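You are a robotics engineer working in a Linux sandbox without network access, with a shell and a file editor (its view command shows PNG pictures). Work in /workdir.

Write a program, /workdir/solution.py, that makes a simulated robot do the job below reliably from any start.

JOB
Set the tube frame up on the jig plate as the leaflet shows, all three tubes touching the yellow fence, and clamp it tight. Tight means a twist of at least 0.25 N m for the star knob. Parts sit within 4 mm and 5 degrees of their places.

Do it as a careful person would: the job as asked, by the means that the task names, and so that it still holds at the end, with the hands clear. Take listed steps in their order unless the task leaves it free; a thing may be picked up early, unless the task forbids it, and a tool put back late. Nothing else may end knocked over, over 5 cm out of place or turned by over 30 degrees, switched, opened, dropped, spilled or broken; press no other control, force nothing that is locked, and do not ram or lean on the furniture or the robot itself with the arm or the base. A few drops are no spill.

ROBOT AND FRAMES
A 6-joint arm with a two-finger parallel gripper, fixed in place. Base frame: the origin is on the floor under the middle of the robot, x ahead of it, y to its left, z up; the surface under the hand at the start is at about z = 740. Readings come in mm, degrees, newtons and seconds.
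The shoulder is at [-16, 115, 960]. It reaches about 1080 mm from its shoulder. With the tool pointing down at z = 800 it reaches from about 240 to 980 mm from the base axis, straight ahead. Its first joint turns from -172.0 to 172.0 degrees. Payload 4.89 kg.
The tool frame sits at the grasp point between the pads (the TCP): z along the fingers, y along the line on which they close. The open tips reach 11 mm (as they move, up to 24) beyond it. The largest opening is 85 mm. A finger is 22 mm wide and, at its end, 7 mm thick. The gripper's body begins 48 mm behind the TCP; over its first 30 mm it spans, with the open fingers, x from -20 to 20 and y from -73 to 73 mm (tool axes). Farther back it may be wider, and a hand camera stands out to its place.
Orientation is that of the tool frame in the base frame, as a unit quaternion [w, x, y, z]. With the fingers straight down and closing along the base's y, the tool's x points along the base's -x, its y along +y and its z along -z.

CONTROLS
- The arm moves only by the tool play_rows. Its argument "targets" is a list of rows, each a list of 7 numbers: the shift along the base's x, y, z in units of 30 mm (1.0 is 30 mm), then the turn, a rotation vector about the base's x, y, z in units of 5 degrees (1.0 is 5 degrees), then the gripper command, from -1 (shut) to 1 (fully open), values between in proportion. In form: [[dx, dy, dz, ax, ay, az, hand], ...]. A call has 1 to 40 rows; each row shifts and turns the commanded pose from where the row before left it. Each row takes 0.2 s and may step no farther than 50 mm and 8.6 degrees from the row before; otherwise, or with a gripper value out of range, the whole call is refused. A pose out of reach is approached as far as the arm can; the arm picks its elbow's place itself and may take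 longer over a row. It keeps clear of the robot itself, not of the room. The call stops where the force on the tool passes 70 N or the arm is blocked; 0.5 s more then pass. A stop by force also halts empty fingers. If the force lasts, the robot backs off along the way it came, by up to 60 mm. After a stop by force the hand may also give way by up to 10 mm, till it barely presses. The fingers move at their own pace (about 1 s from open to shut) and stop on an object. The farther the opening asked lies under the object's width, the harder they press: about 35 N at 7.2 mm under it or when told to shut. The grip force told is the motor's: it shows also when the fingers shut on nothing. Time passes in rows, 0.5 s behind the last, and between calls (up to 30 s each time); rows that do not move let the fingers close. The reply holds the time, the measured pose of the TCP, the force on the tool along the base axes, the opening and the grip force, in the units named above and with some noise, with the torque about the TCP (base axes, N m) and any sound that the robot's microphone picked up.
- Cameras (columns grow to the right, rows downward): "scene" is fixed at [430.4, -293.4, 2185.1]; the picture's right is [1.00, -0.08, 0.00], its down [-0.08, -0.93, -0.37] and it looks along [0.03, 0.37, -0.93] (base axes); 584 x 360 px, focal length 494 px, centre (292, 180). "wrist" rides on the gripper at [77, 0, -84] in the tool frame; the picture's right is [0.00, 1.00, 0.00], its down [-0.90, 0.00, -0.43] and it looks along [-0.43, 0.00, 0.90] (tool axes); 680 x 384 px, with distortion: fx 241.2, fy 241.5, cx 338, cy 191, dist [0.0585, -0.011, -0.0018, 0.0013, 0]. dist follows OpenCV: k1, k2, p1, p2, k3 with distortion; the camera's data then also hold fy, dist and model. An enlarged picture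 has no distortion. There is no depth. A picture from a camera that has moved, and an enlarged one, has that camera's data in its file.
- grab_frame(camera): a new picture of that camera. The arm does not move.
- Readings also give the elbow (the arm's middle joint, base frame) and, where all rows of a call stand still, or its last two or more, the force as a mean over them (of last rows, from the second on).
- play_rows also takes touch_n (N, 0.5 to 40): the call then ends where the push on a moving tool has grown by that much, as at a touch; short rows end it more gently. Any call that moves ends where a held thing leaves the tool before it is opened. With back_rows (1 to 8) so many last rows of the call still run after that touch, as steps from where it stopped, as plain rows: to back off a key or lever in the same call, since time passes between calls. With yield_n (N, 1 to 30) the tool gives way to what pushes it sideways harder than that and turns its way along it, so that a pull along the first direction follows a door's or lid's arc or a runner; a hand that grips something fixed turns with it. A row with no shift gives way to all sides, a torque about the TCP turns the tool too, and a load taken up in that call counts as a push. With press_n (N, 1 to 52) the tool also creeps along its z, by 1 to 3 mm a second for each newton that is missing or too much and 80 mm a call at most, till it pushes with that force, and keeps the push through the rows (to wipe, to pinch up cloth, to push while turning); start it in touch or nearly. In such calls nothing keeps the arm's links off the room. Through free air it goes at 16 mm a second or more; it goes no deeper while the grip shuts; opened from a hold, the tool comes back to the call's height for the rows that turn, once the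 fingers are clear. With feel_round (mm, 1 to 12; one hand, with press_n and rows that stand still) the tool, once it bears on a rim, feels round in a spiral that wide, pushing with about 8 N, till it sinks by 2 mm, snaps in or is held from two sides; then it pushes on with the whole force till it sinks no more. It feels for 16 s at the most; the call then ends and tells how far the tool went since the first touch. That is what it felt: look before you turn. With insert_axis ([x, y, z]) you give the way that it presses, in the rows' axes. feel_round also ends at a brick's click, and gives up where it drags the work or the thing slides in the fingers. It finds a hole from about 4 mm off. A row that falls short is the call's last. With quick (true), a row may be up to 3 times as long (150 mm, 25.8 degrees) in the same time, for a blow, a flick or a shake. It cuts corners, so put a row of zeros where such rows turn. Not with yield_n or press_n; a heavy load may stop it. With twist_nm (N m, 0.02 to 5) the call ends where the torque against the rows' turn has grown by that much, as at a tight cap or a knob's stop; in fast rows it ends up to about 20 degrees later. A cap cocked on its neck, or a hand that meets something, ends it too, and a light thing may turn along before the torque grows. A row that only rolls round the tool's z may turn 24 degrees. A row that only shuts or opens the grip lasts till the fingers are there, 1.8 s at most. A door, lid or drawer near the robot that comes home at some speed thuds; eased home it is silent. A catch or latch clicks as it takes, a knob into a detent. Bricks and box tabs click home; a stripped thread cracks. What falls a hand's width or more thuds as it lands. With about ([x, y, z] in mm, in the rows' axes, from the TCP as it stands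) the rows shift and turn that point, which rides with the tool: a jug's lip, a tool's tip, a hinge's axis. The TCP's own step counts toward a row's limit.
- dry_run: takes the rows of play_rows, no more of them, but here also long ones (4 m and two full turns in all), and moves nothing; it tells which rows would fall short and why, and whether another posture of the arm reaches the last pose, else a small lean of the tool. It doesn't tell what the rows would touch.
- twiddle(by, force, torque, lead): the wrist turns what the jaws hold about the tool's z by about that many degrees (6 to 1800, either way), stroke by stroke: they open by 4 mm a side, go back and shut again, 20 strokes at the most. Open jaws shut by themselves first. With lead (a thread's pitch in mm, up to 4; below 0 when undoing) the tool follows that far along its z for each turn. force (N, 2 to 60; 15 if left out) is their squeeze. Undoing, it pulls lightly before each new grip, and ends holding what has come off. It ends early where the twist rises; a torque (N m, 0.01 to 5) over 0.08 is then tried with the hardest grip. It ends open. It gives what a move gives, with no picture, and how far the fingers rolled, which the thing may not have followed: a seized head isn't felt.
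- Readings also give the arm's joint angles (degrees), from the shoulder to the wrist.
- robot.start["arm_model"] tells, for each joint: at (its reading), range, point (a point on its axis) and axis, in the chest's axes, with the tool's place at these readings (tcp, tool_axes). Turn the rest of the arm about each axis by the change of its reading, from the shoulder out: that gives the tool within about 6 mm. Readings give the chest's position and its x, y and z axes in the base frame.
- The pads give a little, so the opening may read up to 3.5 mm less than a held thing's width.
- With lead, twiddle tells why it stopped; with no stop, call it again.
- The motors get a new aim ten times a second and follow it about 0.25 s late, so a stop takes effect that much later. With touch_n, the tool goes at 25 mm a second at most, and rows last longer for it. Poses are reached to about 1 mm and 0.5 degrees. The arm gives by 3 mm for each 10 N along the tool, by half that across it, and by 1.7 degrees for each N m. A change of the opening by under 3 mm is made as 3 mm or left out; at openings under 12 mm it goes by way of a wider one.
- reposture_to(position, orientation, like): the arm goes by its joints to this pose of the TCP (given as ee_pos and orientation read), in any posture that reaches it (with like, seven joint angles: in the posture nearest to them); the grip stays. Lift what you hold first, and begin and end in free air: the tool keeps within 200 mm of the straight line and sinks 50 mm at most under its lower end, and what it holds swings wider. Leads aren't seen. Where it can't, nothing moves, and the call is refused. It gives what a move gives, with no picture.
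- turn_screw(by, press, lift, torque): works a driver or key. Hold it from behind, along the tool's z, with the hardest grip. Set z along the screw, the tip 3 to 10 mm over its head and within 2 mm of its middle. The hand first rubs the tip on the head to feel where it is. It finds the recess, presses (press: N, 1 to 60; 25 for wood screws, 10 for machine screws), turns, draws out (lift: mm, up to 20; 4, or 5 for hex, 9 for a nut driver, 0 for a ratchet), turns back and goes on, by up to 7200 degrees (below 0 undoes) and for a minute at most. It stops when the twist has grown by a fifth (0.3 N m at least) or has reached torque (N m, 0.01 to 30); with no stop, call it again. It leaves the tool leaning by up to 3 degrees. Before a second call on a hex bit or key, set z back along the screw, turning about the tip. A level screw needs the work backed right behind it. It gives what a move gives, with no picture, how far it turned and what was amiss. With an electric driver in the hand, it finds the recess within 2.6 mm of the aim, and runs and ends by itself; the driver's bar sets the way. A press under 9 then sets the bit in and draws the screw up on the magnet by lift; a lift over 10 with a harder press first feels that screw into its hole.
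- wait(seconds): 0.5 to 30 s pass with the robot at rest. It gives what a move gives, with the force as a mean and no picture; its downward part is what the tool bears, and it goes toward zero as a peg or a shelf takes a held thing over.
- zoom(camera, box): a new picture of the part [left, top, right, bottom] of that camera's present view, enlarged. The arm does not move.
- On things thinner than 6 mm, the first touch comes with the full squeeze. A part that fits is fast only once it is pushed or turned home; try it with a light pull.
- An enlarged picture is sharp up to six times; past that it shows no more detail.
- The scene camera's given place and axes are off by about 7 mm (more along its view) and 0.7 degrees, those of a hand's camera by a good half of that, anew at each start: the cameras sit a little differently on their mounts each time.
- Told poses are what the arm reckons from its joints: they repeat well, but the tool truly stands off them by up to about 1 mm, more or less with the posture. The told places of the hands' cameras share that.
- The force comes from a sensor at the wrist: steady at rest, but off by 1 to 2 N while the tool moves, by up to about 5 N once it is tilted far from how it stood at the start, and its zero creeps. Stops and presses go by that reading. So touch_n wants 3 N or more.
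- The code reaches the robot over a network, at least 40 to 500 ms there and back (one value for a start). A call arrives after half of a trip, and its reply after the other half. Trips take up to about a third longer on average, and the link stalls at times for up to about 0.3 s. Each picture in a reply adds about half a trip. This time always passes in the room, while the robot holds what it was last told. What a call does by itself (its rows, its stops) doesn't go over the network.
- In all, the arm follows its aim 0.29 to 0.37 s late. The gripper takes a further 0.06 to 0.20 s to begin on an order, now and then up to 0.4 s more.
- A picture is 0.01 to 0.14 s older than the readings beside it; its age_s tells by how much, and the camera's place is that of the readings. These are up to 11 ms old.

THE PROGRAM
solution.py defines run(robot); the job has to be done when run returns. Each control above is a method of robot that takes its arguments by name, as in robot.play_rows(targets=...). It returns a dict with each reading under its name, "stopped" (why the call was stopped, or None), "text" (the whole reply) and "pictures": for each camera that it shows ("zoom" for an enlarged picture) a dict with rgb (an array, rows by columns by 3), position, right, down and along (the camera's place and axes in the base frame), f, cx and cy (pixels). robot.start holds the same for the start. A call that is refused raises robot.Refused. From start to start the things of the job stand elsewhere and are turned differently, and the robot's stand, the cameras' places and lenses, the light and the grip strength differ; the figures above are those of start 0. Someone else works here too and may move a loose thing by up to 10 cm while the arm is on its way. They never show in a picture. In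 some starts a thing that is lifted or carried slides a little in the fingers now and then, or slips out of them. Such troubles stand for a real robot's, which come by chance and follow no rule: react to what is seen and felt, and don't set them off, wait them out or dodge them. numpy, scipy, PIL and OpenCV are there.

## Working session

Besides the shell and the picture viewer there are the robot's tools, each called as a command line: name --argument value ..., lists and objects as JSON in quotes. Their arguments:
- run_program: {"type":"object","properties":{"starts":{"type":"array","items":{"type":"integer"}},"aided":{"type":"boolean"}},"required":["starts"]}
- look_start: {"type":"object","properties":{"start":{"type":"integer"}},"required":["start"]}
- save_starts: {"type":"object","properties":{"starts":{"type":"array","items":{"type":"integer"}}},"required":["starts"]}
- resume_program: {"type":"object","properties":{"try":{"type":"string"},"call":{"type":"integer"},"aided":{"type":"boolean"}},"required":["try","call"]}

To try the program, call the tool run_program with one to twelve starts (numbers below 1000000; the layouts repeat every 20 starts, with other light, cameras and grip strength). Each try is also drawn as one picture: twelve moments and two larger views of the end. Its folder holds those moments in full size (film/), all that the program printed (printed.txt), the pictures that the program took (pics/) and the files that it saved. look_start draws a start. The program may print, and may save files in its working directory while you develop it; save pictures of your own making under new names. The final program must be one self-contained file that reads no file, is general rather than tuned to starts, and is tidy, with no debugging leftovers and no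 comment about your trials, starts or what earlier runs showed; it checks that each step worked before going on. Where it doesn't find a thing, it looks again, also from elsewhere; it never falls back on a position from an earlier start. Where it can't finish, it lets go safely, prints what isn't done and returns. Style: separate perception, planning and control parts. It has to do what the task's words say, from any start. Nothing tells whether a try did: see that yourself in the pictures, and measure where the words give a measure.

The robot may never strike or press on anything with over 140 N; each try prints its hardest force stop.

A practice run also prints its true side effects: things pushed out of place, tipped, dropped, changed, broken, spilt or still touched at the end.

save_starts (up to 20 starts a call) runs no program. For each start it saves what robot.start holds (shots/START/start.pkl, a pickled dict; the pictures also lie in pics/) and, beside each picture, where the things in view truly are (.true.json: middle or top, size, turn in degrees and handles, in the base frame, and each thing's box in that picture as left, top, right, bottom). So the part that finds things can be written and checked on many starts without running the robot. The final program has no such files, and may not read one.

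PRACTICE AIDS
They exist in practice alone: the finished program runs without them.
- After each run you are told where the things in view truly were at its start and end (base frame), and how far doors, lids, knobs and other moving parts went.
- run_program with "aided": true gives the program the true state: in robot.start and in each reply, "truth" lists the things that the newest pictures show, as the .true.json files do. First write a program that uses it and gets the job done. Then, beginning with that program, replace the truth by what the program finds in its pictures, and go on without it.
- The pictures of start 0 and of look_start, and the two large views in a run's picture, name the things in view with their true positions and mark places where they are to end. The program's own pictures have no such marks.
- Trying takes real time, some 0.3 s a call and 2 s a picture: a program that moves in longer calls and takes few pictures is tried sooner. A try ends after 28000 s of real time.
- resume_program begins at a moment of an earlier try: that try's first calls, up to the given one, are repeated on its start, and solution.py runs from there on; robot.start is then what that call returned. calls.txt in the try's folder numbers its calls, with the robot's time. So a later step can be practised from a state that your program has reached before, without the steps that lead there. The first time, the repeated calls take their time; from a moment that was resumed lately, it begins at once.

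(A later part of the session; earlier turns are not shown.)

```bash
cd /workdir/dev; cat p2_parts.py
```

```text
# ======================================================================================
# Perception: fitting a part's outline
# ======================================================================================

FLAT = (30.0, 30.0, 0.01, 0.01, 0.01, 30.0)
LEVEL = (30.0, 30.0, 10.0, 0.01, 0.01, 30.0)
FREE = (30.0, 30.0, 10.0, 10.0, 10.0, 30.0)
NEAR = (3.0, 2.0, 1.5)


def convex_outline(view, corners):
    """The edges of a convex body's silhouette: their ends (3D) and their outward directions in the picture."""
    uv = view.project(corners)
    start = cv2.convexHull(uv.astype(np.float32), returnPoints=False).ravel()
    end = np.roll(start, -1)
    along = uv[end] - uv[start]
    normals = along[:, ::-1] * [1, -1] / np.maximum(np.linalg.norm(along, axis=1), 1e-6)[:, None]
    normals *= np.sign(np.sum(normals * (uv[start] - uv[start].mean(axis=0)), axis=1))[:, None]
    return corners[start], corners[end], normals


def outline(view, part, count=72):
    """Points along the part's silhouette, their outward directions in the picture and their side (0 to 3)."""
    pieces = [convex_outline(view, part.pose.apply(hull)) for hull in part.shape.hulls]
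    starts, ends, normals = map(np.concatenate, zip(*pieces))
    lengths = np.linalg.norm(ends - starts, axis=1)
    weights = np.minimum(lengths, 60.0)
    marks = np.concatenate([[0], np.cumsum(weights)])
    stations = np.arange(0.5, count * len(pieces)) / (count * len(pieces)) * marks[-1]
    edge = np.searchsorted(marks, stations) - 1
    points = starts[edge] + ((stations - marks[edge]) / weights[edge])[:, None] * (ends - starts)[edge]
    if len(pieces) > 1:
        beyond = view.project(points) @ normals.T - np.sum(view.project(starts) * normals, axis=1)
        firsts = np.cumsum([0] + [len(piece[0]) for piece in pieces[:-1]])
        outer = np.flatnonzero(np.maximum.reduceat(beyond, firsts, axis=1).min(axis=1) > -0.01)
        outer = outer[np.linspace(0, len(outer) - 1, count).round().astype(int)]
        points, edge = points[outer], edge[outer]
    angles = np.degrees(np.arctan2(normals[:, 1], normals[:, 0]))
    return points, normals[edge], np.round((angles[edge] - angles[lengths.argmax()]) / 90).astype(int) % 4


def edge_offsets(view, shape, points, normals, window):
    """How far outside each outline point (mm) the tint falls off most steeply; NaN where it does not."""
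    scale = view.mm_per_pixel(points)
    reach = np.maximum(window / scale, 3.0)
    steps = np.linspace(-1, 1, 41)
    uv = view.project(points)[:, None] + normals[:, None] * (reach[:, None] * steps)[..., None]
    image = view.tinted(shape.tint)
    ahead, behind = (cv2.remap(image, *np.moveaxis((uv + shift * normals[:, None]).astype(np.float32), -1, 0),
                               cv2.INTER_LINEAR, borderMode=cv2.BORDER_REPLICATE) for shift in (1.2, -1.2))
    fall = ndimage.gaussian_filter1d(behind - ahead, 1.5, axis=1, mode="nearest")
    best = (fall * np.exp(-0.7 * steps ** 2)).argmax(axis=1)
    rows = np.arange(len(points))
    near = np.clip(best[:, None] + np.arange(-4, 5), 0, 40)
    best = near[rows, fall[rows[:, None], near].argmax(axis=1)]
    inner = np.clip(best, 1, 39)
    left, peak, right = (fall[rows, inner + k] for k in (-1, 0, 1))
    fraction = np.clip(0.5 * (left - right) / np.minimum(left - 2 * peak + right, -1e-9), -1, 1)
    offsets = ((steps[inner] + fraction / 20) * reach + shape.shrinkage) * scale
    return np.where((peak > 0.04) & (best == inner), offsets, np.nan)


def fit_part(views, part, freedom, solids, axes=np.eye(3), windows=(6.0, 4.0, 2.5, 1.5, 1.2)):
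    """Move a part until its outline lies on the edges in the views.

    `freedom` is the expected size of the three shifts and three turns about `axes`; `solids`
    may hide some of the outline.
    """
    stiffness = np.diag(1 / np.square(freedom))
    change, pose = np.zeros(6), part.pose
    for window in windows:
        normal_matrix, gradient = stiffness.copy(), -stiffness @ change
        for view in views:
            points, normals, _ = outline(view, Part(part.shape, pose))
            offsets = edge_offsets(view, part.shape, points, normals, window)
            good = np.isfinite(offsets) & view.shows(points, solids + Part(part.shape, pose).blinds())
            points, normals, offsets = points[good], normals[good], offsets[good]
            flat = (view.project(points) - view.centre) / view.f
            pushes = np.column_stack([normals, -np.sum(normals * flat, axis=1)]) @ view.camera.R.T
            jacobian = np.column_stack([pushes @ axes, np.radians(np.cross(points - pose.p, pushes)) @ axes])
            weights = 1 / (1 + (offsets / (0.4 * window)) ** 2) ** 2 / 0.5 ** 2
            normal_matrix += jacobian.T @ (jacobian * weights[:, None])
            gradient += jacobian.T @ (offsets * weights)
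        change = change + np.linalg.solve(normal_matrix, gradient)
        pose = Pose(part.pose.p + axes @ change[:3], rotation(axes @ change[3:]) @ part.pose.R)
    return Part(part.shape, pose)


def outline_hits(view, part, solids):
    """For the points of the outline that the view shows: how well each lies on an edge (0 to 1), and its side."""
    points, normals, sides = outline(view, part)
    shown = view.shows(points, solids + part.blinds())
    offsets = np.nan_to_num(edge_offsets(view, part.shape, points, normals, 2.0), nan=9.0)
    hits = np.exp(-0.5 * (offsets / np.maximum(0.6, 0.9 * view.mm_per_pixel(points))) ** 2)
    return hits[shown], sides[shown]


def strict_support(view, part, solids, least_sides=3):
    """Mean of how well the whole outline, and its worst side, lie on edges; 0 if too few sides are shown."""
    hits, sides = outline_hits(view, part, solids)
    by_side = [hits[sides == side].mean() for side in range(4) if np.sum(sides == side) >= 3]
    return float(hits.mean() + min(by_side)) / 2 if len(by_side) >= least_sides else 0.0


def plain_support(views, part, solids, least_points=24):
    """The share of the outline, as far as the views show it, that lies on edges; too few points count against it."""
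    hits = np.concatenate([outline_hits(view, part, solids)[0] for view in views])
    return float(hits.sum() / max(len(hits), least_points))


def full_support(views, part, solids):
    """High only if one view shows the part all round, and a second one agrees."""
    all_round = max(strict_support(view, part, solids, 3 if part.shape.is_round else 4) for view in views)
    return 0.6 * all_round + 0.4 * plain_support(views, part, solids, least_points=110)


def contrast(view, part):
    """How much brighter the tint is just inside the outline than outside: a quick, forgiving score."""
    points, normals, _ = outline(view, part)
    uv, step = view.project(points), normals * (2.5 / view.mm_per_pixel(points))[:, None]
    inside, outside = view.read(np.array([uv - step, uv + step]), view.tinted(part.shape.tint))
    return float(np.clip(np.nan_to_num(inside - outside), -0.1, 0.3).mean())


def filling(view, shape, ends):
    """How much of the part's tint the view shows round the middle of these ends."""
    points = ends.mean(axis=0) + np.concatenate([ring(8) * shape.length / 3, ring(4) * shape.length / 6])
    return float(np.nan_to_num(view.sample(points, view.tinted(shape.tint)), nan=-1.0).mean())


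def shank_evidence(views, part):
    """For a pin, how much more of bare steel shows where its shank should be than at its other end."""
    if part.shape is not PIN:
        return 0.0
    spots = np.array([[x, y, -z] for x, y in ((0, 0), (3, 0), (-3, 0), (0, 3), (0, -3)) for z in (17, 20, 23)])
    _, saturation, value = hsv_of(np.hstack([view.sample(part.pose.apply([spots, -spots])) for view in views]))
    shank, other_end = np.mean((saturation < 0.27) * value, axis=1)
    return float(shank - other_end)


# ======================================================================================
# Perception: finding things on the bench
# ======================================================================================

CELL = 2.0


def bench_grid(jig, z):
    """Points of the level z (jig frame) over the bench, rows along y and columns along x."""
    x, y = np.meshgrid(np.arange(*BENCH_X, CELL), np.arange(*BENCH_Y, CELL))
    return jig.apply(np.stack([x, y, np.full_like(x, z)], axis=-1))


def turned_maps(maps, yaw):
    """Maps turned so that the direction yaw runs along their rows, and the way back for a (column, row)."""
    height, width = maps[0].shape
    cosine, sine = np.abs(heading(yaw)[:2])
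    size = (int(width * cosine + height * sine), int(width * sine + height * cosine))
    matrix = cv2.getRotationMatrix2D((width / 2, height / 2), yaw, 1.0)
    matrix[:, 2] += np.array(size) / 2 - [width / 2, height / 2]
    back = cv2.invertAffineTransform(matrix)
    return [cv2.warpAffine(image, matrix, size) for image in maps], lambda cell: back @ np.append(cell, 1.0)


def strip_mean(image, x, y):
    """For each cell, the mean over the strip that spans x and y (mm) from it."""
    size = (max(1, round((x[1] - x[0]) / CELL)), max(1, round((y[1] - y[0]) / CELL)))
    shift = [-round(span[0] / CELL + 0.01) - cells // 2 for span, cells in zip((x, y), size)]
    return np.roll(cv2.blur(image, size, borderType=cv2.BORDER_CONSTANT), shift, axis=(1, 0))


def peaks(score, least):
    """(score, (column, row)) of the best cell of each region that scores at least so much."""
    return [(score[cells[:, 1].astype(int), cells[:, 0].astype(int)].max(),
             cells[score[cells[:, 1].astype(int), cells[:, 0].astype(int)].argmax()])
            for cells in blobs(score > least, 1)]


def wood_mask(view):
    hue, saturation, value = hsv_of(view.rgb)
    return ((hue > 18) & (hue < 50) & (saturation > 0.24) & (saturation < 0.66) & (value > 0.2)).astype(np.float32)


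def find_table(views, jig):
    """Outline (jig frame) of the wooden top round the jig."""
    grid = bench_grid(jig, -PLATE_HEIGHT)
    wood = np.max([np.nan_to_num(view.sample(grid, wood_mask(view))) for view in views], axis=0) > 0.5
    cells = max(blobs(cv2.morphologyEx(wood.astype(np.uint8), cv2.MORPH_OPEN, disc(6)), 1), key=len)
    return cv2.convexHull((cells * CELL + [BENCH_X[0], BENCH_Y[0]]).astype(np.float32))


def find_leaflet(views, jig):
    """Frame of the leaflet, from its white lower edge with wood before it and at its ends; or None."""
    grid = bench_grid(jig, -PLATE_HEIGHT)
    woods, whites = [], []
    for view in views:
        _, saturation, value = hsv_of(view.rgb)
        wood = wood_mask(view)
        white = (saturation < 0.2) & (value > 0.85 * np.median(value[wood > 0]))
        woods.append(np.nan_to_num(view.sample(grid, wood)))
        whites.append(np.nan_to_num(view.sample(grid, white.astype(np.float32))))
    maps = [np.max(woods, axis=0), np.max(whites, axis=0)]
    half = LEAFLET_WIDTH / 2
    best, best_score = None, 0.55
    for yaw in np.arange(-45, 45.1, 1.0):
        (wood, white), back = turned_maps(maps, yaw)
        edge = np.minimum(strip_mean(white, (-half, half), (1, 7)), strip_mean(wood, (-half, half), (-7, -1)))
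        ends = strip_mean(wood, (-half - 40, -half - 10), (0, 12)) + strip_mean(wood, (half + 10, half + 40), (0, 12))
        board = 1 - strip_mean(wood, (60 - half, half - 60), (30, 90))
        score = edge * (0.25 + 0.375 * ends) * np.minimum(board / 0.7, 1)
        if score.max() > best_score:
            place = back(np.unravel_index(score.argmax(), score.shape)[::-1]) * CELL + [BENCH_X[0], BENCH_Y[0]]
            best, best_score = jig @ Pose.flat([*place, -PLATE_HEIGHT], yaw), score.max()
    return best


@dataclass
class Spot:
    """Something in a view that may be a part: the pixels of its two ends, and the levels on which it may lie flat."""
    view: View
    shape: Shape
    ends: np.ndarray
    levels: list

    def at(self, z):
        """Its ends, were they at the height z."""
        return self.view.on_level(self.ends, z)

    def flat_poses(self):
        """The ways in which it may rest on its levels."""
        poses = []
        for level, (axes, height) in product(self.levels, self.shape.rests):
            top = TUBE_SIDE / 2 if self.shape in TUBES else 0.0
            one, other = self.at(level + height + top)
            if not self.shape.is_round:
                yaws = [bearing(other - one)]
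            elif abs(axes[2, 2]) < 0.7:
                yaws = np.arange(0, 360, 45)
            else:
                yaws = (0, 20, 40) if self.shape is KNOB else (0,)
            poses += [Pose((one + other) / 2 - UP * top, turn(UP, yaw) @ axes) for yaw in yaws]
        return poses

    def tumbled_poses(self, heights):
        """Poses at these heights, tilted in any way, in which the part would cover the spot."""
        shape, poses = self.shape, []
        if shape.is_round:
            centres = [self.at(z).mean(axis=0) for z in heights]
            for tilt, spin in product(np.arange(0, 181, 22.5), (0, 30) if shape is KNOB else (0,)):
                for yaw in np.linspace(0, 360, max(1, round(16 * np.sin(np.radians(tilt)))), endpoint=False):
                    axes = turn(UP, yaw) @ turn(LEFT, tilt) @ turn(UP, spin)
                    poses += [Pose(centre + axes[:, 2] * (4.0 if shape is KNOB else 0.0), axes) for centre in centres]
            return poses
        for one, other in product(*np.swapaxes([self.at(z) for z in heights], 0, 1)):
            spare = np.linalg.norm(other - one) - shape.length
            if abs(spare) < 20:
                along = (other - one) / (shape.length + spare)
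                frame = turn(UP, bearing(along)) @ turn(LEFT, angle_between(along, UP) - 90)
                for roll, shift in product(range(-60, 91, 30) if shape is BAR else (-40, -20, 0, 20, 40),
                                           {0.0} if abs(spare) < 6 else {-spare / 2, spare / 2}):
                    axes = frame @ turn(FORWARD, roll)
                    poses.append(Pose((one + other) / 2 + along * shift - axes[:, 2] * shape.outline_height, axes))
        return poses


def tube_strips(view, jig, z, shapes, both_ends):
    """(shape, ends) of the bright, colourless strips at the level z that are as large as a tube."""
    grid = bench_grid(jig, z - jig.p[2])
    colours = view.sample(grid)
    rows, columns = np.nonzero(np.isfinite(colours[..., 0]))
    if not len(rows) or not shapes:
        return []
    window = np.s_[rows.min():rows.max() + 1, columns.min():columns.max() + 1]
    colours, grid = colours[window], grid[window]
    _, saturation, _ = hsv_of(colours)
    blue = np.nan_to_num(colours[..., 2]) / max(float(np.nanmedian(colours[..., 2])), 30.0)
    plain = ((saturation < 0.27) & (blue > 0.8)).astype(np.float32)
    side, found = TUBE_SIDE / 2, []
    for yaw in np.arange(0, 180, 3.0):
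        (bright, grey), back = turned_maps([blue, plain], yaw)
        for shape in shapes:
            half = shape.length / 2
            sides = [strip_mean(bright, (-half, half), sorted((s * (side - 7), s * (side - 1))))
< truncated lines 284-305 >
...     mask = (np.abs(hue - 222) < 22) & (saturation > 0.42) & (value > 0.15)
    else:
        fine, coarse = (cv2.morphologyEx(value, cv2.MORPH_CLOSE, disc(min(radius / pixel, 60))) for radius in (10, 32))
        mask = (fine < 0.8 * coarse) & (saturation < 0.3) & (value < 0.5)
    mask = cv2.morphologyEx(mask.astype(np.uint8), cv2.MORPH_OPEN, disc(max(1, (6 if shape is KNOB else 2) / pixel)))
    patches = []
    for pixels in blobs(mask, (900 if shape is BAR else 200) / pixel ** 2):
        centre, length, _, yaw = bounding_rectangle(view.on_level(pixels, z))
        if 0.5 < length / shape.length < 2.4:
            patches.append(np.append(centre, z) + np.outer((-length / 2, length / 2), heading(yaw)))
    return patches


def overlap(one, other):
    """Whether two sightings claim the same place."""
    crossing = not one.shape.is_round and abs(one.pose.R[:, 0] @ other.pose.R[:, 0]) < 0.9
    alike = one.shape.tint is other.shape.tint and not crossing
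    return any(solid.distance(np.append(b.pose.p[:2], (a if alike else b).pose.p[2])) < 4
               for a, b in ((one, other), (other, one)) for solid in a.solids())


def distinct(parts):
    """The best sighting of each place."""
    kept = []
    for part in sorted(parts, key=lambda part: -part.support):
        if not any(overlap(part, other) for other in kept):
            kept.append(part)
    return kept


# ======================================================================================
# Perception: what is known of the bench
# ======================================================================================

SURE = 0.7
SURE_TUMBLED = 0.55


class Bench:
    """The fixed things, the parts that are mounted, and the loose parts where they were last seen."""

    def __init__(self, jig):
        self.jig = jig
        self.table_z = jig.p[2] - PLATE_HEIGHT
        self.table = None
        self.fixtures = [solid.placed(jig) for solid in jig_solids()]
        self.leaflet = []
        self.loose = []
        self.mounted = {}

    def parts(self, but=None):
        return [part for part in self.loose + list(self.mounted.values()) if part is not but]

    def missing(self):
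        """The kinds of part of which not all are accounted for."""
        return [shape for shape in SHAPES if sum(part.shape is shape for part in self.parts()) < shape.count]

    def open_steps(self):
        return [step for step in STEPS if step not in self.mounted]

    def due_steps(self):
        """The steps that may come next: like parts go on in any order."""
        steps = self.open_steps()
        return [step for step in steps if step.shape is steps[0].shape]

    def solids(self, but=None):
        """Everything that stands on the table."""
        return self.fixtures + self.leaflet + [solid for part in self.parts(but) for solid in part.solids()]

    def blocks(self):
        """Plate, fence, rack and leaflet."""
        plate, fence, _, _, rack, _ = self.fixtures
        return [plate, fence, rack] + self.leaflet[:1]

    def hiding(self, shape, parts):
        """The solids that may hide the outline of such a part; where two tubes meet, no edge shows either."""
        return self.blocks() + [solid.grown((4, 4, 12)) if shape in TUBES and part.shape in TUBES else solid
                                for part in parts for solid in part.solids()]

    def from_edge(self, point):
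        """How far inside of the table's edge a point is."""
        return cv2.pointPolygonTest(self.table, tuple(map(float, self.jig.local(point)[:2])), True)

    def off_plate(self, points):
        """How far outside of the plate each point is, seen from above."""
        x, y, _ = self.jig.local(points).T
        return np.max([PLATE_X[0] - x, x - PLATE_X[1], np.abs(y) - PLATE_Y[1]], axis=0)

    def strays(self):
        """The loose parts that lie on or over the plate, the uppermost first."""
        found = [part for part in self.loose if self.off_plate(part.points()).min() < -4]
        return sorted(found, key=lambda part: -part.pose.p[2])

    def levels_at(self, point):
        """The heights on which a part near this point may lie flat."""
        outside = self.off_plate(point)
        return [z for z, possible in ((self.table_z, outside > -30), (self.jig.p[2], outside < 20)) if possible]

    # ---- loose parts

    def spots(self, view, shapes, tumbled=False):
        """The things in a view that may be parts of these kinds."""
        found, tubes = [], [shape for shape in TUBES if shape in shapes]
        for level in self.jig.p[2] + np.array((-18, 0, 18, 36) if tumbled else (-PLATE_HEIGHT, 0)):
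            found += [(shape, ends, [level])
                      for shape, ends in tube_strips(view, self.jig, level + TUBE_SIDE, tubes, both_ends=not tumbled)
                      if tumbled or level in self.levels_at(ends.mean(axis=0))]
        for shape in (PIN, BAR, KNOB):
            if shape in shapes:
                found += [(shape, ends, self.levels_at(ends.mean(axis=0)))
                          for ends in colour_patches(view, shape, self.table_z + 15)]
        return [Spot(view, shape, view.project(ends), levels) for shape, ends, levels in found
                if self.from_edge(ends.mean(axis=0)) > -60 and view.shows(ends.mean(axis=0)[None], self.leaflet)[0]]

    @staticmethod
    def explained(spot, parts):
        """Whether one of these parts is what the spot shows."""
        def covers(part):
            ends = spot.at(part.pose.p[2] + part.shape.outline_height)
            points = ends.mean(axis=0) if part.shape.is_round else ends * 0.75 + ends[::-1] * 0.25
            return np.max(part.solids()[0].distance(points)) < 5
        return any(part.shape.tint is spot.shape.tint and covers(part) for part in parts)

    def witnesses(self, spot, views):
        """The nearest views that show the spot."""
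        middle = spot.at(max(spot.levels) + 15).mean(axis=0)
        showing = [view for view in views if view is spot.view or view.shows(middle[None], self.blocks())[0]]
        return sorted(showing, key=lambda view: view.mm_per_pixel(middle))[:4]

    def seats_near(self, part):
        """A pin that seems to stand on its head on the plate may as well sit in a hole there."""
        seats = self.jig.apply(HOLES + UP * PIN_HEAD / 2) if part.shape is PIN and part.tilt > 170 else []
        return [Part(PIN, Pose(seat, self.jig.R)) for seat in seats if np.linalg.norm(seat - part.pose.p) < 8]

    def identify(self, spot, views):
        """Of the ways in which the spot's part may lie flat, the one that the views bear out best."""
        shape, hiding = spot.shape, self.hiding(spot.shape, self.mounted.values())
        fits = [fit_part([spot.view], Part(shape, pose), FLAT, hiding) for pose in spot.flat_poses()]
        fits += [fit_part([spot.view], seated, FLAT, hiding) for part in fits for seated in self.seats_near(part)]
        for part in fits:
            part.support = strict_support(spot.view, part, hiding)
        best = max(fits, key=lambda part: part.support)
        if best.support < 0.35:
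            return Part(shape, best.pose, best.support / 2)
        views = self.witnesses(spot, views)
        fits = [fit_part(views, part, FLAT, hiding, windows=NEAR) for part in fits if part.support > 0.6 * best.support]
        for part in fits:
            part.support = full_support(views, part, hiding)
        bias = 0.04 if len(views) > 1 else 0.15
        return max(fits, key=lambda part: part.support + bias * part.pose.R[2, 2] + 0.2 * shank_evidence(views, part))

    def is_at_rest(self, part):
        """Whether the part touches what is under it, and is not sunk into it."""
        points = part.points()
        below = self.fixtures + [solid for other in self.parts() for solid in other.solids()]
        gap = min(clearance(points, below).min(), points[:, 2].min() - self.table_z)
        return gap < 5 and min(clearance(points, self.blocks()).min(), points[:, 2].min() - self.table_z) > -4

    def identify_tumbled(self, spot, views):
        """The pose, of all that a fallen part may have, that the views bear out best; or None."""
        views, hiding = self.witnesses(spot, views), self.blocks() + [s for part in self.parts() for s in part.solids()]

        def likeliest(poses, count):
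            parts = [Part(spot.shape, pose) for pose in poses if clearance(pose.p, hiding) > 0]
            return sorted(parts, key=lambda part: -sum(contrast(view, part) for view in views))[:count]

        def best(fits):
            for part in fits:
                part.support = plain_support(views, part, hiding, least_points=110) * self.is_at_rest(part)
            return max(fits, key=lambda part: part.support + 0.2 * shank_evidence(views, part), default=None)

        heights = self.table_z + np.arange(8, 112, 7)
        heights = sorted(heights, key=lambda z: -sum(filling(view, spot.shape, spot.at(z)) for view in views))
        flat = [fit_part(views, part, FLAT, hiding).pose for part in likeliest(spot.flat_poses(), 8)]
        starts = likeliest(flat, 3) + likeliest(spot.tumbled_poses(heights[:4] if spot.shape.is_round else heights), 12)
        part = best([fit_part(views, part, FREE, hiding) for part in starts])
        if part and part.shape.is_round:
            turns = [turn(LEFT, 180)] if part.shape is PIN else [turn(UP, spin) for spin in (15, 30, 45)]
            part = best([part] + [fit_part(views, Part(part.shape, part.pose @ Pose(NOUGHT, axes)), FREE, hiding)
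                                  for axes in turns])
        return part

    def is_gone(self, part, view):
        """Whether the view shows the part's place, and the part is not there."""
        hiding = self.hiding(part.shape, self.parts(but=part))
        return (view.shows(outline(view, part)[0], hiding).mean() > 0.9
                and strict_support(view, fit_part([view], part, FLAT, hiding, windows=NEAR), hiding) < 0.25)

    def add(self, part):
        """Take a sighting of a part in place of the older ones."""
        if any(self.holds(step, part) for step in self.mounted):
            return
        self.loose = [other for other in self.loose if not overlap(part, other)] + [part]
        for step, other in list(self.mounted.items()):
            if other.shape is part.shape and overlap(part, other):
                self.unmount(step)
        for step in self.due_steps():
            if self.holds(step, part):
                self.loose.remove(part)
                self.mounted[step] = part

    def update(self, views, witnesses=()):
        """Bring the parts that lie flat up to date; returns the doubtful sightings, the likeliest first."""
        shapes, fits = {step.shape for step in self.open_steps()}, []
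        for view in views:
            for spot in self.spots(view, shapes):
                if not self.explained(spot, [part for part in fits if part.support > 0.8] + list(self.mounted.values())):
                    fits.append(self.identify(spot, [*views, *witnesses]))
        fits = distinct(fits)
        self.loose = [part for part in self.loose if not any(self.is_gone(part, view) for view in views)]
        for part in fits:
            if part.support > SURE:
                self.add(part)
        return [part for part in fits if not any(overlap(part, known) for known in self.parts())]

    def find_tumbled(self, views):
        """Look in the views for the missing parts, however they may lie."""
        fits = []
        for view in views:
            sure = distinct(part for part in fits if part.support > 0.75)
            shapes = [shape for shape in SHAPES if sum(part.shape is shape for part in self.parts() + sure) < shape.count]
            spots = [spot for spot in self.spots(view, shapes, tumbled=True) if not self.explained(spot, self.parts() + sure)]
            fits += filter(None, (self.identify_tumbled(spot, views) for spot in spots[:8]))
        for part in distinct(fits):
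            if part.support > SURE_TUMBLED and part.shape in self.missing():
                self.add(part.righted())

    def refine(self, part, views):
        """Let a part that was taken to lie flat be tilted or raised, if the views say so."""
        hiding = self.hiding(part.shape, self.parts(but=part))
        free = fit_part(views, part, FREE, hiding, windows=NEAR)
        differs = distance(free.pose, part.pose) > 2.5 or angle_between(free.pose.R[:, 2], part.pose.R[:, 2]) > 5
        if differs and plain_support(views, free, hiding) > plain_support(views, part, hiding):
            part.pose = free.pose

    def resight(self, part, view):
        """A part that should lie where it was last seen, as this view shows it."""
        hiding = self.hiding(part.shape, self.parts(but=part))
        seen = fit_part([view], part, FLAT, hiding, windows=(4.0, 2.5, 1.5))
        seen.support = plain_support([view], seen, hiding)
        return seen

    # ---- mounted parts

    def miss(self, step, part):
        """How far a part is off a step's place: the shift in the jig frame, and the angle."""
        local = self.jig.inverse() @ part.pose
        skew = 0.0 if part.shape.is_round else abs(wrap(local.yaw - step.place.yaw, 180))
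        return local.p - step.place.p, max(skew, part.tilt / 2 if part.shape.is_round else part.tilt)

    def holds(self, step, part):
        """Whether this is the step's part, and near enough to its place."""
        shift, angle = self.miss(step, part)
        return part.shape is step.shape and bool(np.all(np.abs(shift) < step.play)) and angle < 4

    def unmount(self, step):
        """Forget where a step's part is; those that went on after it have to come off again."""
        del self.mounted[step]
        for later in STEPS[STEPS.index(step):]:
            if later in self.mounted and later.shape is not step.shape:
                self.loose.append(self.mounted.pop(later))

    def review(self, views):
        """Check in views of the jig that the mounted parts are at their places; under the knob, they stay."""
        for step in reversed(STEPS):
            if step in self.mounted:
                known = self.mounted[step]
                hiding = self.hiding(step.shape, self.parts(but=known))
                starts = [known.pose, self.jig @ step.place]
                if step.shape is KNOB:
                    starts = [pose @ Pose.flat(NOUGHT, yaw) for pose in starts for yaw in (0, 20, 40)]
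                fits = [fit_part(views, Part(step.shape, pose), LEVEL, hiding) for pose in starts]
                for part in fits:
                    part.support = plain_support(views, part, hiding)
                self.mounted[step] = max(fits, key=lambda part: part.support)
                astray = self.mounted[step].support < 0.45 or not self.holds(step, self.mounted[step])
                if astray and (step is KNOB_STEP or KNOB_STEP not in self.mounted):
                    self.unmount(step)
```

```bash
cd /workdir/dev; sed -n 280,310p p2_parts.py; cat p3_plan.py p3b_plan.py
```

```text
        (bright, grey), back = turned_maps([blue, plain], yaw)
        for shape in shapes:
            half = shape.length / 2
            sides = [strip_mean(bright, (-half, half), sorted((s * (side - 7), s * (side - 1))))
                     - strip_mean(bright, (-half, half), sorted((s * (side + 1), s * (side + 7)))) for s in (-1, 1)]
            ends = [strip_mean(bright, sorted((s * (half - 7), s * (half - 1))), (-10, 10))
                    - strip_mean(bright, sorted((s * (half + 1), s * (half + 7))), (-10, 10)) for s in (-1, 1)]
            score = np.minimum(np.minimum(*sides), np.minimum(*ends) if both_ends else np.mean(ends, axis=0))
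            for value, cell in peaks(score * (strip_mean(grey, (4 - half, half - 4), (-9, 9)) > 0.93), 0.12):
                centre = grid[0, 0] + jig.R[:, :2] @ back(cell) * CELL
                found.append((value, shape, centre + np.outer((-half, half), heading(jig.yaw + yaw))))
    strips = []
    for _, shape, ends in sorted(found, key=lambda entry: -entry[0]):
        if all(shape is not other or np.linalg.norm(np.mean(ends - known, axis=0)) > 20 for other, known in strips):
            strips.append((shape, ends))
    return strips


def colour_patches(view, shape, z):
    """Ends, at the level z, of the regions that have the colour and size of a pin, the bar or the knob."""
    pixel = view.mm_per_pixel(view.on_level(np.array(view.rgb.shape[1::-1]) / 2, z))
    hue, saturation, value = hsv_of(cv2.GaussianBlur(view.rgb, (0, 0), 1.0))
    if shape is PIN:
        mask = (np.abs(wrap(hue - 3)) < 13) & (saturation > 0.45) & (value > 0.15)
    elif shape is BAR:
        mask = (np.abs(hue - 222) < 22) & (saturation > 0.42) & (value > 0.15)
    else:
        fine, coarse = (cv2.morphologyEx(value, cv2.MORPH_CLOSE, disc(min(radius / pixel, 60))) for radius in (10, 32))
        mask = (fine < 0.8 * coarse) & (saturation < 0.3) & (value < 0.5)
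    mask = cv2.morphologyEx(mask.astype(np.uint8), cv2.MORPH_OPEN, disc(max(1, (6 if shape is KNOB else 2) / pixel)))
    patches = []
# ======================================================================================
# Planning: the arm's reach
# ======================================================================================

class Reach:
    """Which tool poses the arm can take, from the link lengths in its model."""

    def __init__(self, start):
        model = start["arm_model"]
        chest = Pose(np.array(start["chest position"], float), np.array(start["chest axes"], float).T)
        points, axes = np.array(model["point"], float), np.array(model["axis"], float)
        crossing = points[6] + axes[6] * ((points[5] - points[6]) @ axes[6])

        def across(vector):
            return float(np.linalg.norm(np.cross(vector, axes[1])))

        self.shoulder = chest.apply([points[0][0], points[0][1], points[1][2]])
        self.arm_length = across(points[3] - points[1]) + across(points[4] - points[3])
        self.side_offset = float((crossing - points[0]) @ axes[1])
        self.wrist_length = across(crossing - points[4])
        self.hand_length = float(np.linalg.norm(model["tcp"] - crossing))

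    def wrist(self, pose):
        """The first joint's angle and the centres of the three wrist housings, from the hand back."""
        last = pose.p - pose.R[:, 2] * self.hand_length
        out = last - self.shoulder
        base = bearing(out) - np.degrees(np.arcsin(np.clip(self.side_offset / np.hypot(out[0], out[1]), -1, 1)))
        sideways = heading(base + 90)
        link = np.cross(pose.R[:, 2], sideways)
        middle = last - link / max(np.linalg.norm(link), 1e-6) * self.wrist_length
        return base, np.array([last, middle, middle - sideways * self.side_offset])

    def allows(self, pose, spare=14.0):
        base, (last, middle, first) = self.wrist(pose)
        stretch = np.linalg.norm(first - self.shoulder)
        roll = np.degrees(np.arccos(np.clip(pose.R[:, 0] @ (middle - last) / self.wrist_length, -1, 1)))
        return (230 < stretch < self.arm_length - spare and roll < 165
                and abs(pose.R[:, 2] @ heading(base + 90)) < 0.85 and abs(self.yaw(pose) - base) < 165)

    def yaw(self, pose):
        """The tool's yaw, counted from the middle of the last joint's range."""
        base, _ = self.wrist(pose)
        return base + wrap(bearing(pose.R[:, 1]) - 90 - base)

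    def between(self, start, goal, stride, swing):
        """Even steps from one pose to another that turn the wrist the way on which it has room."""
        yaws = [self.yaw(pose) for pose in (start, goal)]
        rests = [turn(UP, -yaw) @ pose.R for yaw, pose in zip(yaws, (start, goal))]
        tilt, spin, shift = rotation_vector(rests[1] @ rests[0].T), yaws[1] - yaws[0], goal.p - start.p
        count = int(np.ceil(max(np.linalg.norm(shift) / stride, (abs(spin) + np.linalg.norm(tilt)) / swing, 1)))
        return [Pose(start.p + t * shift, turn(UP, yaws[0] + t * spin) @ rotation(t * tilt) @ rests[0])
                for t in np.linspace(0, 1, count + 1)]


def viewpoint(target, yaw, distance, lean=0.0, slant=12.0):
    """Tool pose whose camera sees the target at this distance, `slant` degrees off the tool's axis."""
    axes = tool_down(yaw, lean)
    sight = np.array([-np.sin(np.radians(slant)), 0.0, np.cos(np.radians(slant))])
    return Pose(target - axes @ (CAMERA_IN_TOOL + distance * sight), axes)


# ======================================================================================
# Planning: grips
# ======================================================================================

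LARGEST_OFFSET = {LONG_TUBE: 75, SHORT_TUBE: 45, BAR: 60}
MOUNTING_OFFSET = {LONG_TUBE: 46, SHORT_TUBE: 23, BAR: 16}
TIPPING_BAR = (turn(FORWARD, 50), 14.5)


@dataclass
class Grip:
    """The part as it sits in the tool frame, and its width between the pads."""
    held: Part
    width: float
    cost: float

    def tool_at(self, pose):
        """Where the tool is when the part has this pose."""
        return pose @ self.held.pose.inverse()


def level_frame(axis):
    """Axes with x along this one and y level."""
    return turn(UP, bearing(axis)) @ turn(LEFT, angle_between(axis, UP) - 90)


@dataclass
class Pinch:
    """A way to set the pads against a part: they close along the frame's y, and its z points up.

    The part reaches `half` below the frame.  The tool may be shifted along x by one of `offsets`,
    and leant about y by one of `leans`.
    """
    frame: Pose
    width: float
    half: float
    offsets: tuple = (0.0,)
    leans: tuple = (0, -12, 12, -24, 24, -36, 45, -45)
    least_depth: float = 5.0
    cost: float = 0.0


def beam_pinches(part):
    _, width, height = part.shape.size
    pose = part.pose
    on_side = part.tilt > 45 and abs(pose.R[2, 1]) > abs(pose.R[2, 2])
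    axes = pose.R @ turn(FORWARD, -90 * np.sign(pose.R[2, 1]) * on_side)
    width, height = (height, width) if on_side else (width, height)
    return [Pinch(Pose(pose.p, axes @ turn(UP, yaw)), width, height / 2,
                  LARGEST_OFFSET[part.shape] * np.linspace(-1, 1, 13), least_depth=7.9 - height / 2) for yaw in (0, 180)]


def standing_pinches(part):
    """For a pin or the knob that stands on either end."""
    _, width, height = part.shape.size
    axes = part.pose.R @ turn(LEFT, 180 * (part.tilt > 90))
    return [Pinch(Pose(part.pose.p, axes @ turn(UP, yaw)), width, height / 2, least_depth=7.9 - height / 2)
            for yaw in range(0, 360, 60 if part.shape is KNOB else 15)]


def lying_pinches(part):
    """For a pin or the knob on its side: square across it or, where there is no room for that, in any direction."""
    length, width, _ = part.shape.size
    axes, points = level_frame(part.pose.R[:, 2]), part.points()
    found = [Pinch(Pose(part.pose.p, axes @ turn(UP, yaw)), length, width / 2, np.array((0, 2, 4, 8, -4)) * heading(yaw)[0],
                   (0, 45, -45, 52, -52, 38, -38, 25, -25)) for yaw in (0, 180)]
    for skew, offset in product((angle for angle in range(0, 360, 15) if angle % 180), (0, -7, 7)):
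        frame = Pose.flat(part.pose.p, bearing(axes[:, 0]) + skew)
        x, y, z = frame.local(points).T
        y = y[np.abs(x - offset) < 11]
        found.append(Pinch(frame @ Pose.flat([0, (y.min() + y.max()) / 2, 0]), np.ptp(y), -z.min(), (offset,),
                           (0, 20, -20, 40, -40), cost=2 + 3 * abs(heading(2 * skew)[1])))
    return found


def grips(part):
    """The ways to take a part between the pads, cheapest first."""
    pinches = beam_pinches if not part.shape.is_round else lying_pinches if 45 < part.tilt < 135 else standing_pinches
    found = []
    for pinch in pinches(part):
        depths = np.arange(pinch.half - 2.5, pinch.least_depth, -3.0)
        for lean, depth, offset in product(pinch.leans, depths, pinch.offsets):
            axes = tool_down(0, lean)
            bite = (depth - 11 * abs(axes[2, 0])) / -axes[2, 2]
            tool = pinch.frame @ Pose(offset * FORWARD + axes[:, 2] * (bite - tip_reach(pinch.width)), axes)
            if tool.R[2, 2] < -0.55:
                cost = (pinch.cost + 0.12 * (depths[0] - depth) + 0.04 * (abs(lean) + angle_between(tool.R[:, 2], -UP))
                        + 0.04 * abs(offset) + 0.3 * (offset > 0) + 4 * abs(tool.R[2, 1]))
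                found.append(Grip(Part(part.shape, tool.inverse() @ part.pose), pinch.width, cost))
    return sorted(found, key=lambda grip: grip.cost)


def way_out(tool):
    """The direction, as near to straight up as may be, in which the pads slide off what is between them."""
    way = UP - tool.R[:, 1] * tool.R[2, 1]
    return way / np.linalg.norm(way)


def better_rests(part):
    """The ways of resting from the proper one down to the part's own."""
    rests = part.shape.rests
    own = int(np.argmin([abs(axes[2, 2] - part.pose.R[2, 2]) for axes, _ in rests]))
    return rests[:own] + [TIPPING_BAR] * (part.shape is BAR and own > 0) + [rests[own]]


def equivalents(shape, pose):
    """The poses that differ from this one only by the part's own symmetry."""
    return [Pose(pose.p, pose.R @ turn(UP, angle)) for angle in range(0, 360, 15 if shape.is_round else 180)]


# ======================================================================================
# Planning: places and ways
# ======================================================================================

PALM_POINTS = np.concatenate([solid.skin(14.0) for solid in palm_solids()])
WRIST_RADIUS = 70.0
LEAST_GAP = 1.4
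RELEASE, SHOVE_GAP = 8.0, 6.0
ROUND_CARRY_HEIGHT, CARRY_HEIGHT, TRAVEL_HEIGHT = 38.0, 46.0, 90.0


@lru_cache(maxsize=None)
def finger_points(opening, spacing=4.0):
    return np.concatenate([solid.skin(spacing) for solid in finger_solids(opening)])


@dataclass
class Transfer:
    """Take a part with this grip, the fingers `opening` apart before they shut, and bring it to `goal`.

    The goal is the place of `step` or, without a step, on the open table.
    """
    part: Part
    grip: Grip
    opening: float
    goal: Pose
    cost: float
    step: Step = None

    @property
    def pick(self):
        return self.grip.tool_at(self.part.pose)


@dataclass
class Shove:
    """Push a part along: the shut fingers go down at `start` and move by `shift`."""
    part: Part
    start: Pose
    shift: np.ndarray


class Planner:
    """Chooses tool poses that the arm can take and at which the hand touches nothing."""

    def __init__(self, bench, reach):
        self.bench, self.reach = bench, reach
        self.failed_picks = []

    def room(self, tool, opening, but=None, load=None, spacing=4.0):
        """The least gap between the hand, with its load, and the things on the table."""
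        near = [solid for solid in self.bench.solids(but) if solid.distance(tool.p) < 240]
        points = tool.apply(finger_points(round(opening), spacing))
        if load:
            points = np.concatenate([points, tool.apply(load.points())])
        palm = tool.apply(PALM_POINTS)
        if min(points[:, 2].min(), palm[:, 2].min() - 8) < self.bench.table_z + LEAST_GAP:
            return -1.0
        return min(clearance(points, near).min(), clearance(palm, near).min() - 8,
                   clearance(self.reach.wrist(tool)[1], self.bench.leaflet).min() - WRIST_RADIUS)

    def strain(self, tool):
        """A cost for turning the wrist far from the middle of its range."""
        return abs(self.reach.yaw(tool) - self.reach.wrist(tool)[0]) / 180

    def reaches(self, tool):
        return self.reach.allows(tool) and self.reach.allows(tool.shifted(UP * 40), spare=6.0)

    def failures(self, tool):
        """How often a pick much like this one has failed."""
        return sum(distance(tool, other) < 20 and abs(tool.R[:, 1] @ other.R[:, 1]) > 0.9 for other in self.failed_picks)

    def best_opening(self, part, tool, width):
        """(the gap on either side of the fingers, their opening) for going down round a part."""
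        if self.room(tool, width, but=part) < LEAST_GAP:
            return -1.0, width
        return max((min(self.room(tool, width + extra, but=part), extra / 2), width + extra) for extra in (16, 11, 7))

    def best_goal(self, grip, goals, but=None):
        """(cost, goal) for setting down a part that is held with this grip, or None."""
        most_roll = 0.7 if grip.held.shape is BAR else 0.2
        upward = np.reshape([goal.R[2] for goal in goals], (-1, 3)) @ grip.held.pose.R.T
        tools = [(grip.tool_at(goal), goal) for goal, (_, roll, z) in zip(goals, upward) if z < -0.6 and abs(roll) < most_roll]
        options = [(self.strain(tool) + 3 * (1 + tool.R[2, 2]) + 4 * abs(tool.R[2, 1]), tool, goal) for tool, goal in tools]
        best = None
        for cost, tool, goal in sorted(options, key=lambda option: option[0]):
            if best and cost >= best[0]:
                break
            if self.reaches(tool):
                gap = self.room(tool, grip.width + RELEASE, but=but)
                cost += 0.4 * max(0.0, 3 - gap)
                if gap > LEAST_GAP and not (best and best[0] < cost):
                    best = cost, goal
        return best

    def transfer(self, part, choices, goals):
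        """The best of these grips for bringing a part to one of the goals, or None."""
        best = None
        for grip in choices:
            if best and grip.cost >= best.cost:
                break
            tool = grip.tool_at(part.pose)
            cost = grip.cost + self.strain(tool) + 3 * self.failures(tool)
            if (best and cost >= best.cost) or not self.reaches(tool):
                continue
            gap, opening = self.best_opening(part, tool, grip.width)
            goal = gap > LEAST_GAP and self.best_goal(grip, goals, but=part)
            if goal:
                cost += goal[0] + 0.5 * max(0.0, 6 - gap)
                if not best or cost < best.cost:
                    best = Transfer(part, grip, opening, goal[1], cost)
        return best

    def mounting(self, part, step):
        """The best way to bring a part that lies the right way up straight to its place, or None."""
        def steady(grip):
            held = grip.held.pose
            lean = angle_between(held.R[:, 2], -UP)
            offset = 0.0 if part.shape.is_round else abs((held.p - UP * tip_reach(grip.width)) @ held.R[:, 0])
            return lean < (1 if part.shape is KNOB else 25) and offset <= MOUNTING_OFFSET.get(part.shape, 0.0)

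        if part.tilt > 5:
            return None
        goals = equivalents(part.shape, self.bench.jig @ step.place.shifted(step.landing))
        plan = self.transfer(part, filter(steady, grips(part)), goals)
        return plan and replace(plan, step=step)

    def allows_from(self, part, pose, plan):
        """Whether the plan would find a way if the part lay at this pose."""
        actual, part.pose = part.pose, pose
        possible = bool(plan(part))
        part.pose = actual
        return possible

    def free_places(self, part, rest):
        """Poses on open table in which the part rests in the given way: near to it, and within easy reach."""
        bench, (axes, height) = self.bench, rest
        others = bench.solids(but=part)
        spots = bench.jig.apply([[x, y, height - PLATE_HEIGHT] for x in range(-460, 441, 30) for y in range(-160, 141, 30)])
        spots = spots[(clearance(spots, others) > 55) & (clearance(spots, bench.leaflet) > 100)]
        stretch = np.linalg.norm(spots - self.reach.shoulder, axis=1) / self.reach.arm_length
        effort = np.linalg.norm(spots - part.pose.p, axis=1) + 1500 * np.maximum(stretch - 0.85, 0)
        taken = []
        for spot in spots[np.argsort(effort)]:
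            if bench.from_edge(spot) > 85 and all(np.linalg.norm(spot - other) > 50 for other in taken):
                for yaw in range(0, 360, 360 if part.shape.is_round and abs(axes[2, 2]) > 0.5 else 45):
                    moved = Part(part.shape, Pose(spot, turn(UP, bench.jig.yaw + yaw) @ axes))
                    if clearance(moved.points(), others).min() > 28 and min(map(bench.from_edge, moved.points()[::20])) > 50:
                        taken.append(spot)
                        yield moved.pose

    def goals_at(self, part, places):
        return [goal for pose in places for goal in equivalents(part.shape, pose)]

    def progress(self, part):
        """A move that mounts the part or, if it does not lie the right way up, turns it further that way; or None."""
        rests = better_rests(part)[:-1]
        if rests:
            plans = (self.transfer(part, grips(part), self.goals_at(part, islice(self.free_places(part, rest), 8)))
                     for rest in rests)
        else:
            plans = (self.mounting(part, step) for step in self.bench.open_steps() if step.shape is part.shape)
        return next(filter(None, plans), None)

    def better_places(self, part):
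        """Lists of goals on open table, the most useful first: as far the right way up as can be, with a way onward."""
        rests = better_rests(part)
        for rest in rests:
            places = list(islice(self.free_places(part, rest), 40))
            if rest is rests[-1]:
                onward = (pose for pose in places if self.allows_from(part, pose, self.progress))
                yield self.goals_at(part, islice(onward, 4))
            yield self.goals_at(part, places[:16])

    def relocation(self, part):
        """A way to set the part down on open table, better than it lies now; or None."""
        choices = grips(part)
        return next(filter(None, (self.transfer(part, choices, goals) for goals in self.better_places(part))), None)

    def can_take(self, part):
        picks = ((grip.tool_at(part.pose), grip.width) for grip in grips(part))
        return any(self.reaches(tool) and self.best_opening(part, tool, width)[0] > 3 for tool, width in picks)

    def behind(self, part, way):
        """Poses of the shut fingers from which they can push a part this way: upright, or reaching over it."""
        points, fingers = part.points(), finger_points(0)
        rear = points[points @ way < np.min(points @ way) + 2]
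        low = np.append(rear.mean(axis=0)[:2], rear[:, 2].min() + 3)
        for lean, side in product((0, 20, 35), (1, -1)):
            axes = tool_down(bearing(side * way), side * lean)
            tool = Pose(low - UP * np.min(fingers @ axes[2]) - way * (axes[:, 2] @ way) * tip_reach(0), axes)
            while clearance(tool.apply(fingers), part.solids()).min() < SHOVE_GAP:
                tool = tool.shifted(-way)
            yield tool

    def shove(self, part):
        """A way to push a tube or the bar, lengthwise or sideways, to where it can be taken; or None."""
        if part.shape.is_round:
            return None
        others = self.bench.solids(but=part)
        for length, swing in product(range(30, 260, 20), (0, 180, 90, 270)):
            way = heading(part.pose.yaw + swing)
            lane = np.concatenate([part.points() + way * gone + UP * 4 for gone in np.linspace(0, length, 8)])
            if clearance(lane, others).min() < -1.0 or min(map(self.bench.from_edge, lane[::40])) < 10:
                continue
            for start in sorted(self.behind(part, way), key=lambda tool: self.strain(tool) + 10 * tool.R[2, 2]):
                tools = [start.shifted(way * gone) for gone in np.linspace(0, length + SHOVE_GAP, 8)]
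                if all(self.reaches(tool) and self.room(tool, 0, but=part) > LEAST_GAP for tool in tools):
                    if self.allows_from(part, part.pose.shifted(way * length), self.can_take):
                        return Shove(part, start, way * (length + SHOVE_GAP))
                    break
        return None

    def next_move(self, part, step=None):
        """Mount the part if that can be done, else move it to where and how it is easier to take; or None."""
        return (step and self.mounting(part, step)) or self.relocation(part) or self.shove(part)

    def choose(self, steps):
        """The loose part to handle next on the way to one of these steps, and the step that it is for."""
        parts = [part for part in self.bench.loose if part.shape is steps[0].shape]
        plans = list(filter(None, (self.mounting(part, step) for part in parts for step in steps)))
        if plans:
            best = min(plans, key=lambda plan: plan.cost + distance(plan.part.pose, plan.goal) / 150)
            return best.part, best.step
        neighbours = sorted((other for other in self.bench.loose if other not in parts),
                            key=lambda other: min(clearance(part.points(), other.solids()).min() for part in parts))
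        movable = next((part for part in parts if self.next_move(part)), None)
        for other in neighbours[:2] * (not movable):
            if self.is_in_the_way(other, parts) and self.next_move(other):
                return other, None
        return movable or parts[0], steps[0]

    def is_in_the_way(self, other, parts):
        """Whether one of these parts could be moved if the other were not there."""
        self.bench.loose.remove(other)
        possible = any(self.can_take(part) or self.shove(part) for part in parts)
        self.bench.loose.append(other)
        return possible

    def vantages(self, target, away):
        """Up to three tool poses from which the camera looks at the target along different lines, steepest first."""
        outward = self.reach.wrist(Pose(target, tool_down(0)))[0]
        options = []
        for yaw, lean, slant in product((0, 45, -45, 90, -90), (0, -15, 15, -30, -45), (10, 18)):
            tool = viewpoint(target, outward + yaw, away, lean, slant)
            eye = tool.apply(CAMERA_IN_TOOL)
            sight = (eye - target) / away
            if self.reach.allows(tool) and clearance(np.linspace(target, eye, 20), self.bench.leaflet).min() > 12:
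                options.append((angle_between(sight, UP) + abs(yaw) / 9 + abs(lean) / 5, sight, tool))
        chosen = []
        for _, sight, tool in sorted(options, key=lambda option: option[0]):
            if all(angle_between(sight, other) > 22 for other, _ in chosen) and self.room(tool, 85, spacing=12.0) > 20:
                chosen.append((sight, tool))
                if len(chosen) == 3:
                    break
        return [tool for _, tool in chosen]

    def raised(self, tool, z):
        """The pose at the height z, drawn towards the arm's base if it is out of reach there."""
        tool = tool.shifted(UP * (z - tool.p[2]))
        inward = heading(bearing(self.reach.shoulder - tool.p))
        return next((pose for pose in (tool.shifted(inward * back) for back in range(0, 200, 5))
                     if self.reach.allows(pose, spare=6.0)), tool)

    def clear_height(self, tool, opening, load, margin):
        """The least height, from the pose's own up, at which the hand and its load pass over what is below."""
        lowest = tool.apply(load.points() if load else finger_points(round(opening), 12.0))[:, 2].min()
        height = TRAVEL_HEIGHT if not load else ROUND_CARRY_HEIGHT if load.shape.is_round else CARRY_HEIGHT
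        floor = tool.p[2] + max(0.0, self.bench.table_z + height - lowest)
        for z in floor + np.array([0, 8, 16, 24, 32, 42, 54, 70, 90, 120, 160, 220]):
            if self.room(self.raised(tool, z), opening, load=load, spacing=12.0) > margin:
                break
        return z

    def hazards(self, spots):
        """How easily a pin would get away if it fell from the fingers at each of these spots.

        It bounces off whatever stands there, rolls far on the plate, and is lost over the table's edge.
        """
        bench = self.bench
        crowded = (clearance(spots, bench.solids()) < 44) | (clearance(spots, bench.leaflet) < 90)
        nearness = np.exp(-np.array([bench.from_edge(spot) for spot in spots]) / 120)
        return (0.05 + nearness) * (1 + 1.5 * (bench.off_plate(spots) < 10) + 10 * crowded)

    def detour(self, start, goal, pin):
        """The corners of the least hazardous way for a held pin."""
        spots = np.vstack([start.apply(pin.pose.p), goal.apply(pin.pose.p), *bench_grid(self.bench.jig, 0)[::8, ::8]])
        spots[:, 2] = self.bench.table_z + ROUND_CARRY_HEIGHT + PIN_SHANK + 20
        stretch = np.linalg.norm(spots - self.reach.shoulder, axis=1)
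        spots = spots[stretch <= max(self.reach.arm_length, *stretch[:2])]
        hazards, apart = self.hazards(spots), cdist(spots, spots) + 1e-3
        _, onward = dijkstra(np.where(apart < 38, apart * np.add.outer(hazards, hazards), 0), indices=1, return_predecessors=True)
        track = [0]
        while track[-1] != 1:
            track.append(onward[track[-1]] if onward[track[-1]] > 0 else 1)
        gone = np.cumsum(apart[track[:-1], track[1:]])
        line = self.reach.between(start, goal, 2.0, 1.0)
        corners = [line[round(share * (len(line) - 1))] for share in gone[:-1] / gone[-1]]
        shifts = [(spots[node] - pose.apply(pin.pose.p)) * (1, 1, 0) for node, pose in zip(track[1:], corners)]
        return [start, *map(Pose.shifted, corners, shifts), goal]

    def route(self, start, goal, opening, load=None):
        """Poses of a way through free air that rises as far as the things under it ask."""
        margin = min(12.0, *(self.room(end, opening, load=load, spacing=12.0) - 1.5 for end in (start, goal)))
        hub = self.bench.jig.apply([0, -90, 120])
        shortest = self.detour(start, goal, load) if load and load.shape is PIN else [start, goal]
        for corners in (shortest, [start, Pose(hub, start.R), Pose(hub, goal.R), goal]):
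            line = [start] + [pose for a, b in zip(corners, corners[1:]) for pose in self.reach.between(a, b, 16.1, 6.0)[1:]]
            heights = np.array([self.clear_height(pose, opening, load, max(margin, 4.0)) for pose in line])
            apart = np.abs(np.subtract.outer(np.arange(len(line)), np.arange(len(line))))
            way = [self.raised(pose, z) for pose, z in zip(line, np.max(heights - 8.0 * np.maximum(apart - 1, 0), axis=1))]
            if all(self.reach.allows(pose, spare=4.0) for pose in way):
                break
        return (way if load else way[:-1:2] + way[-1:]) + [goal]
```

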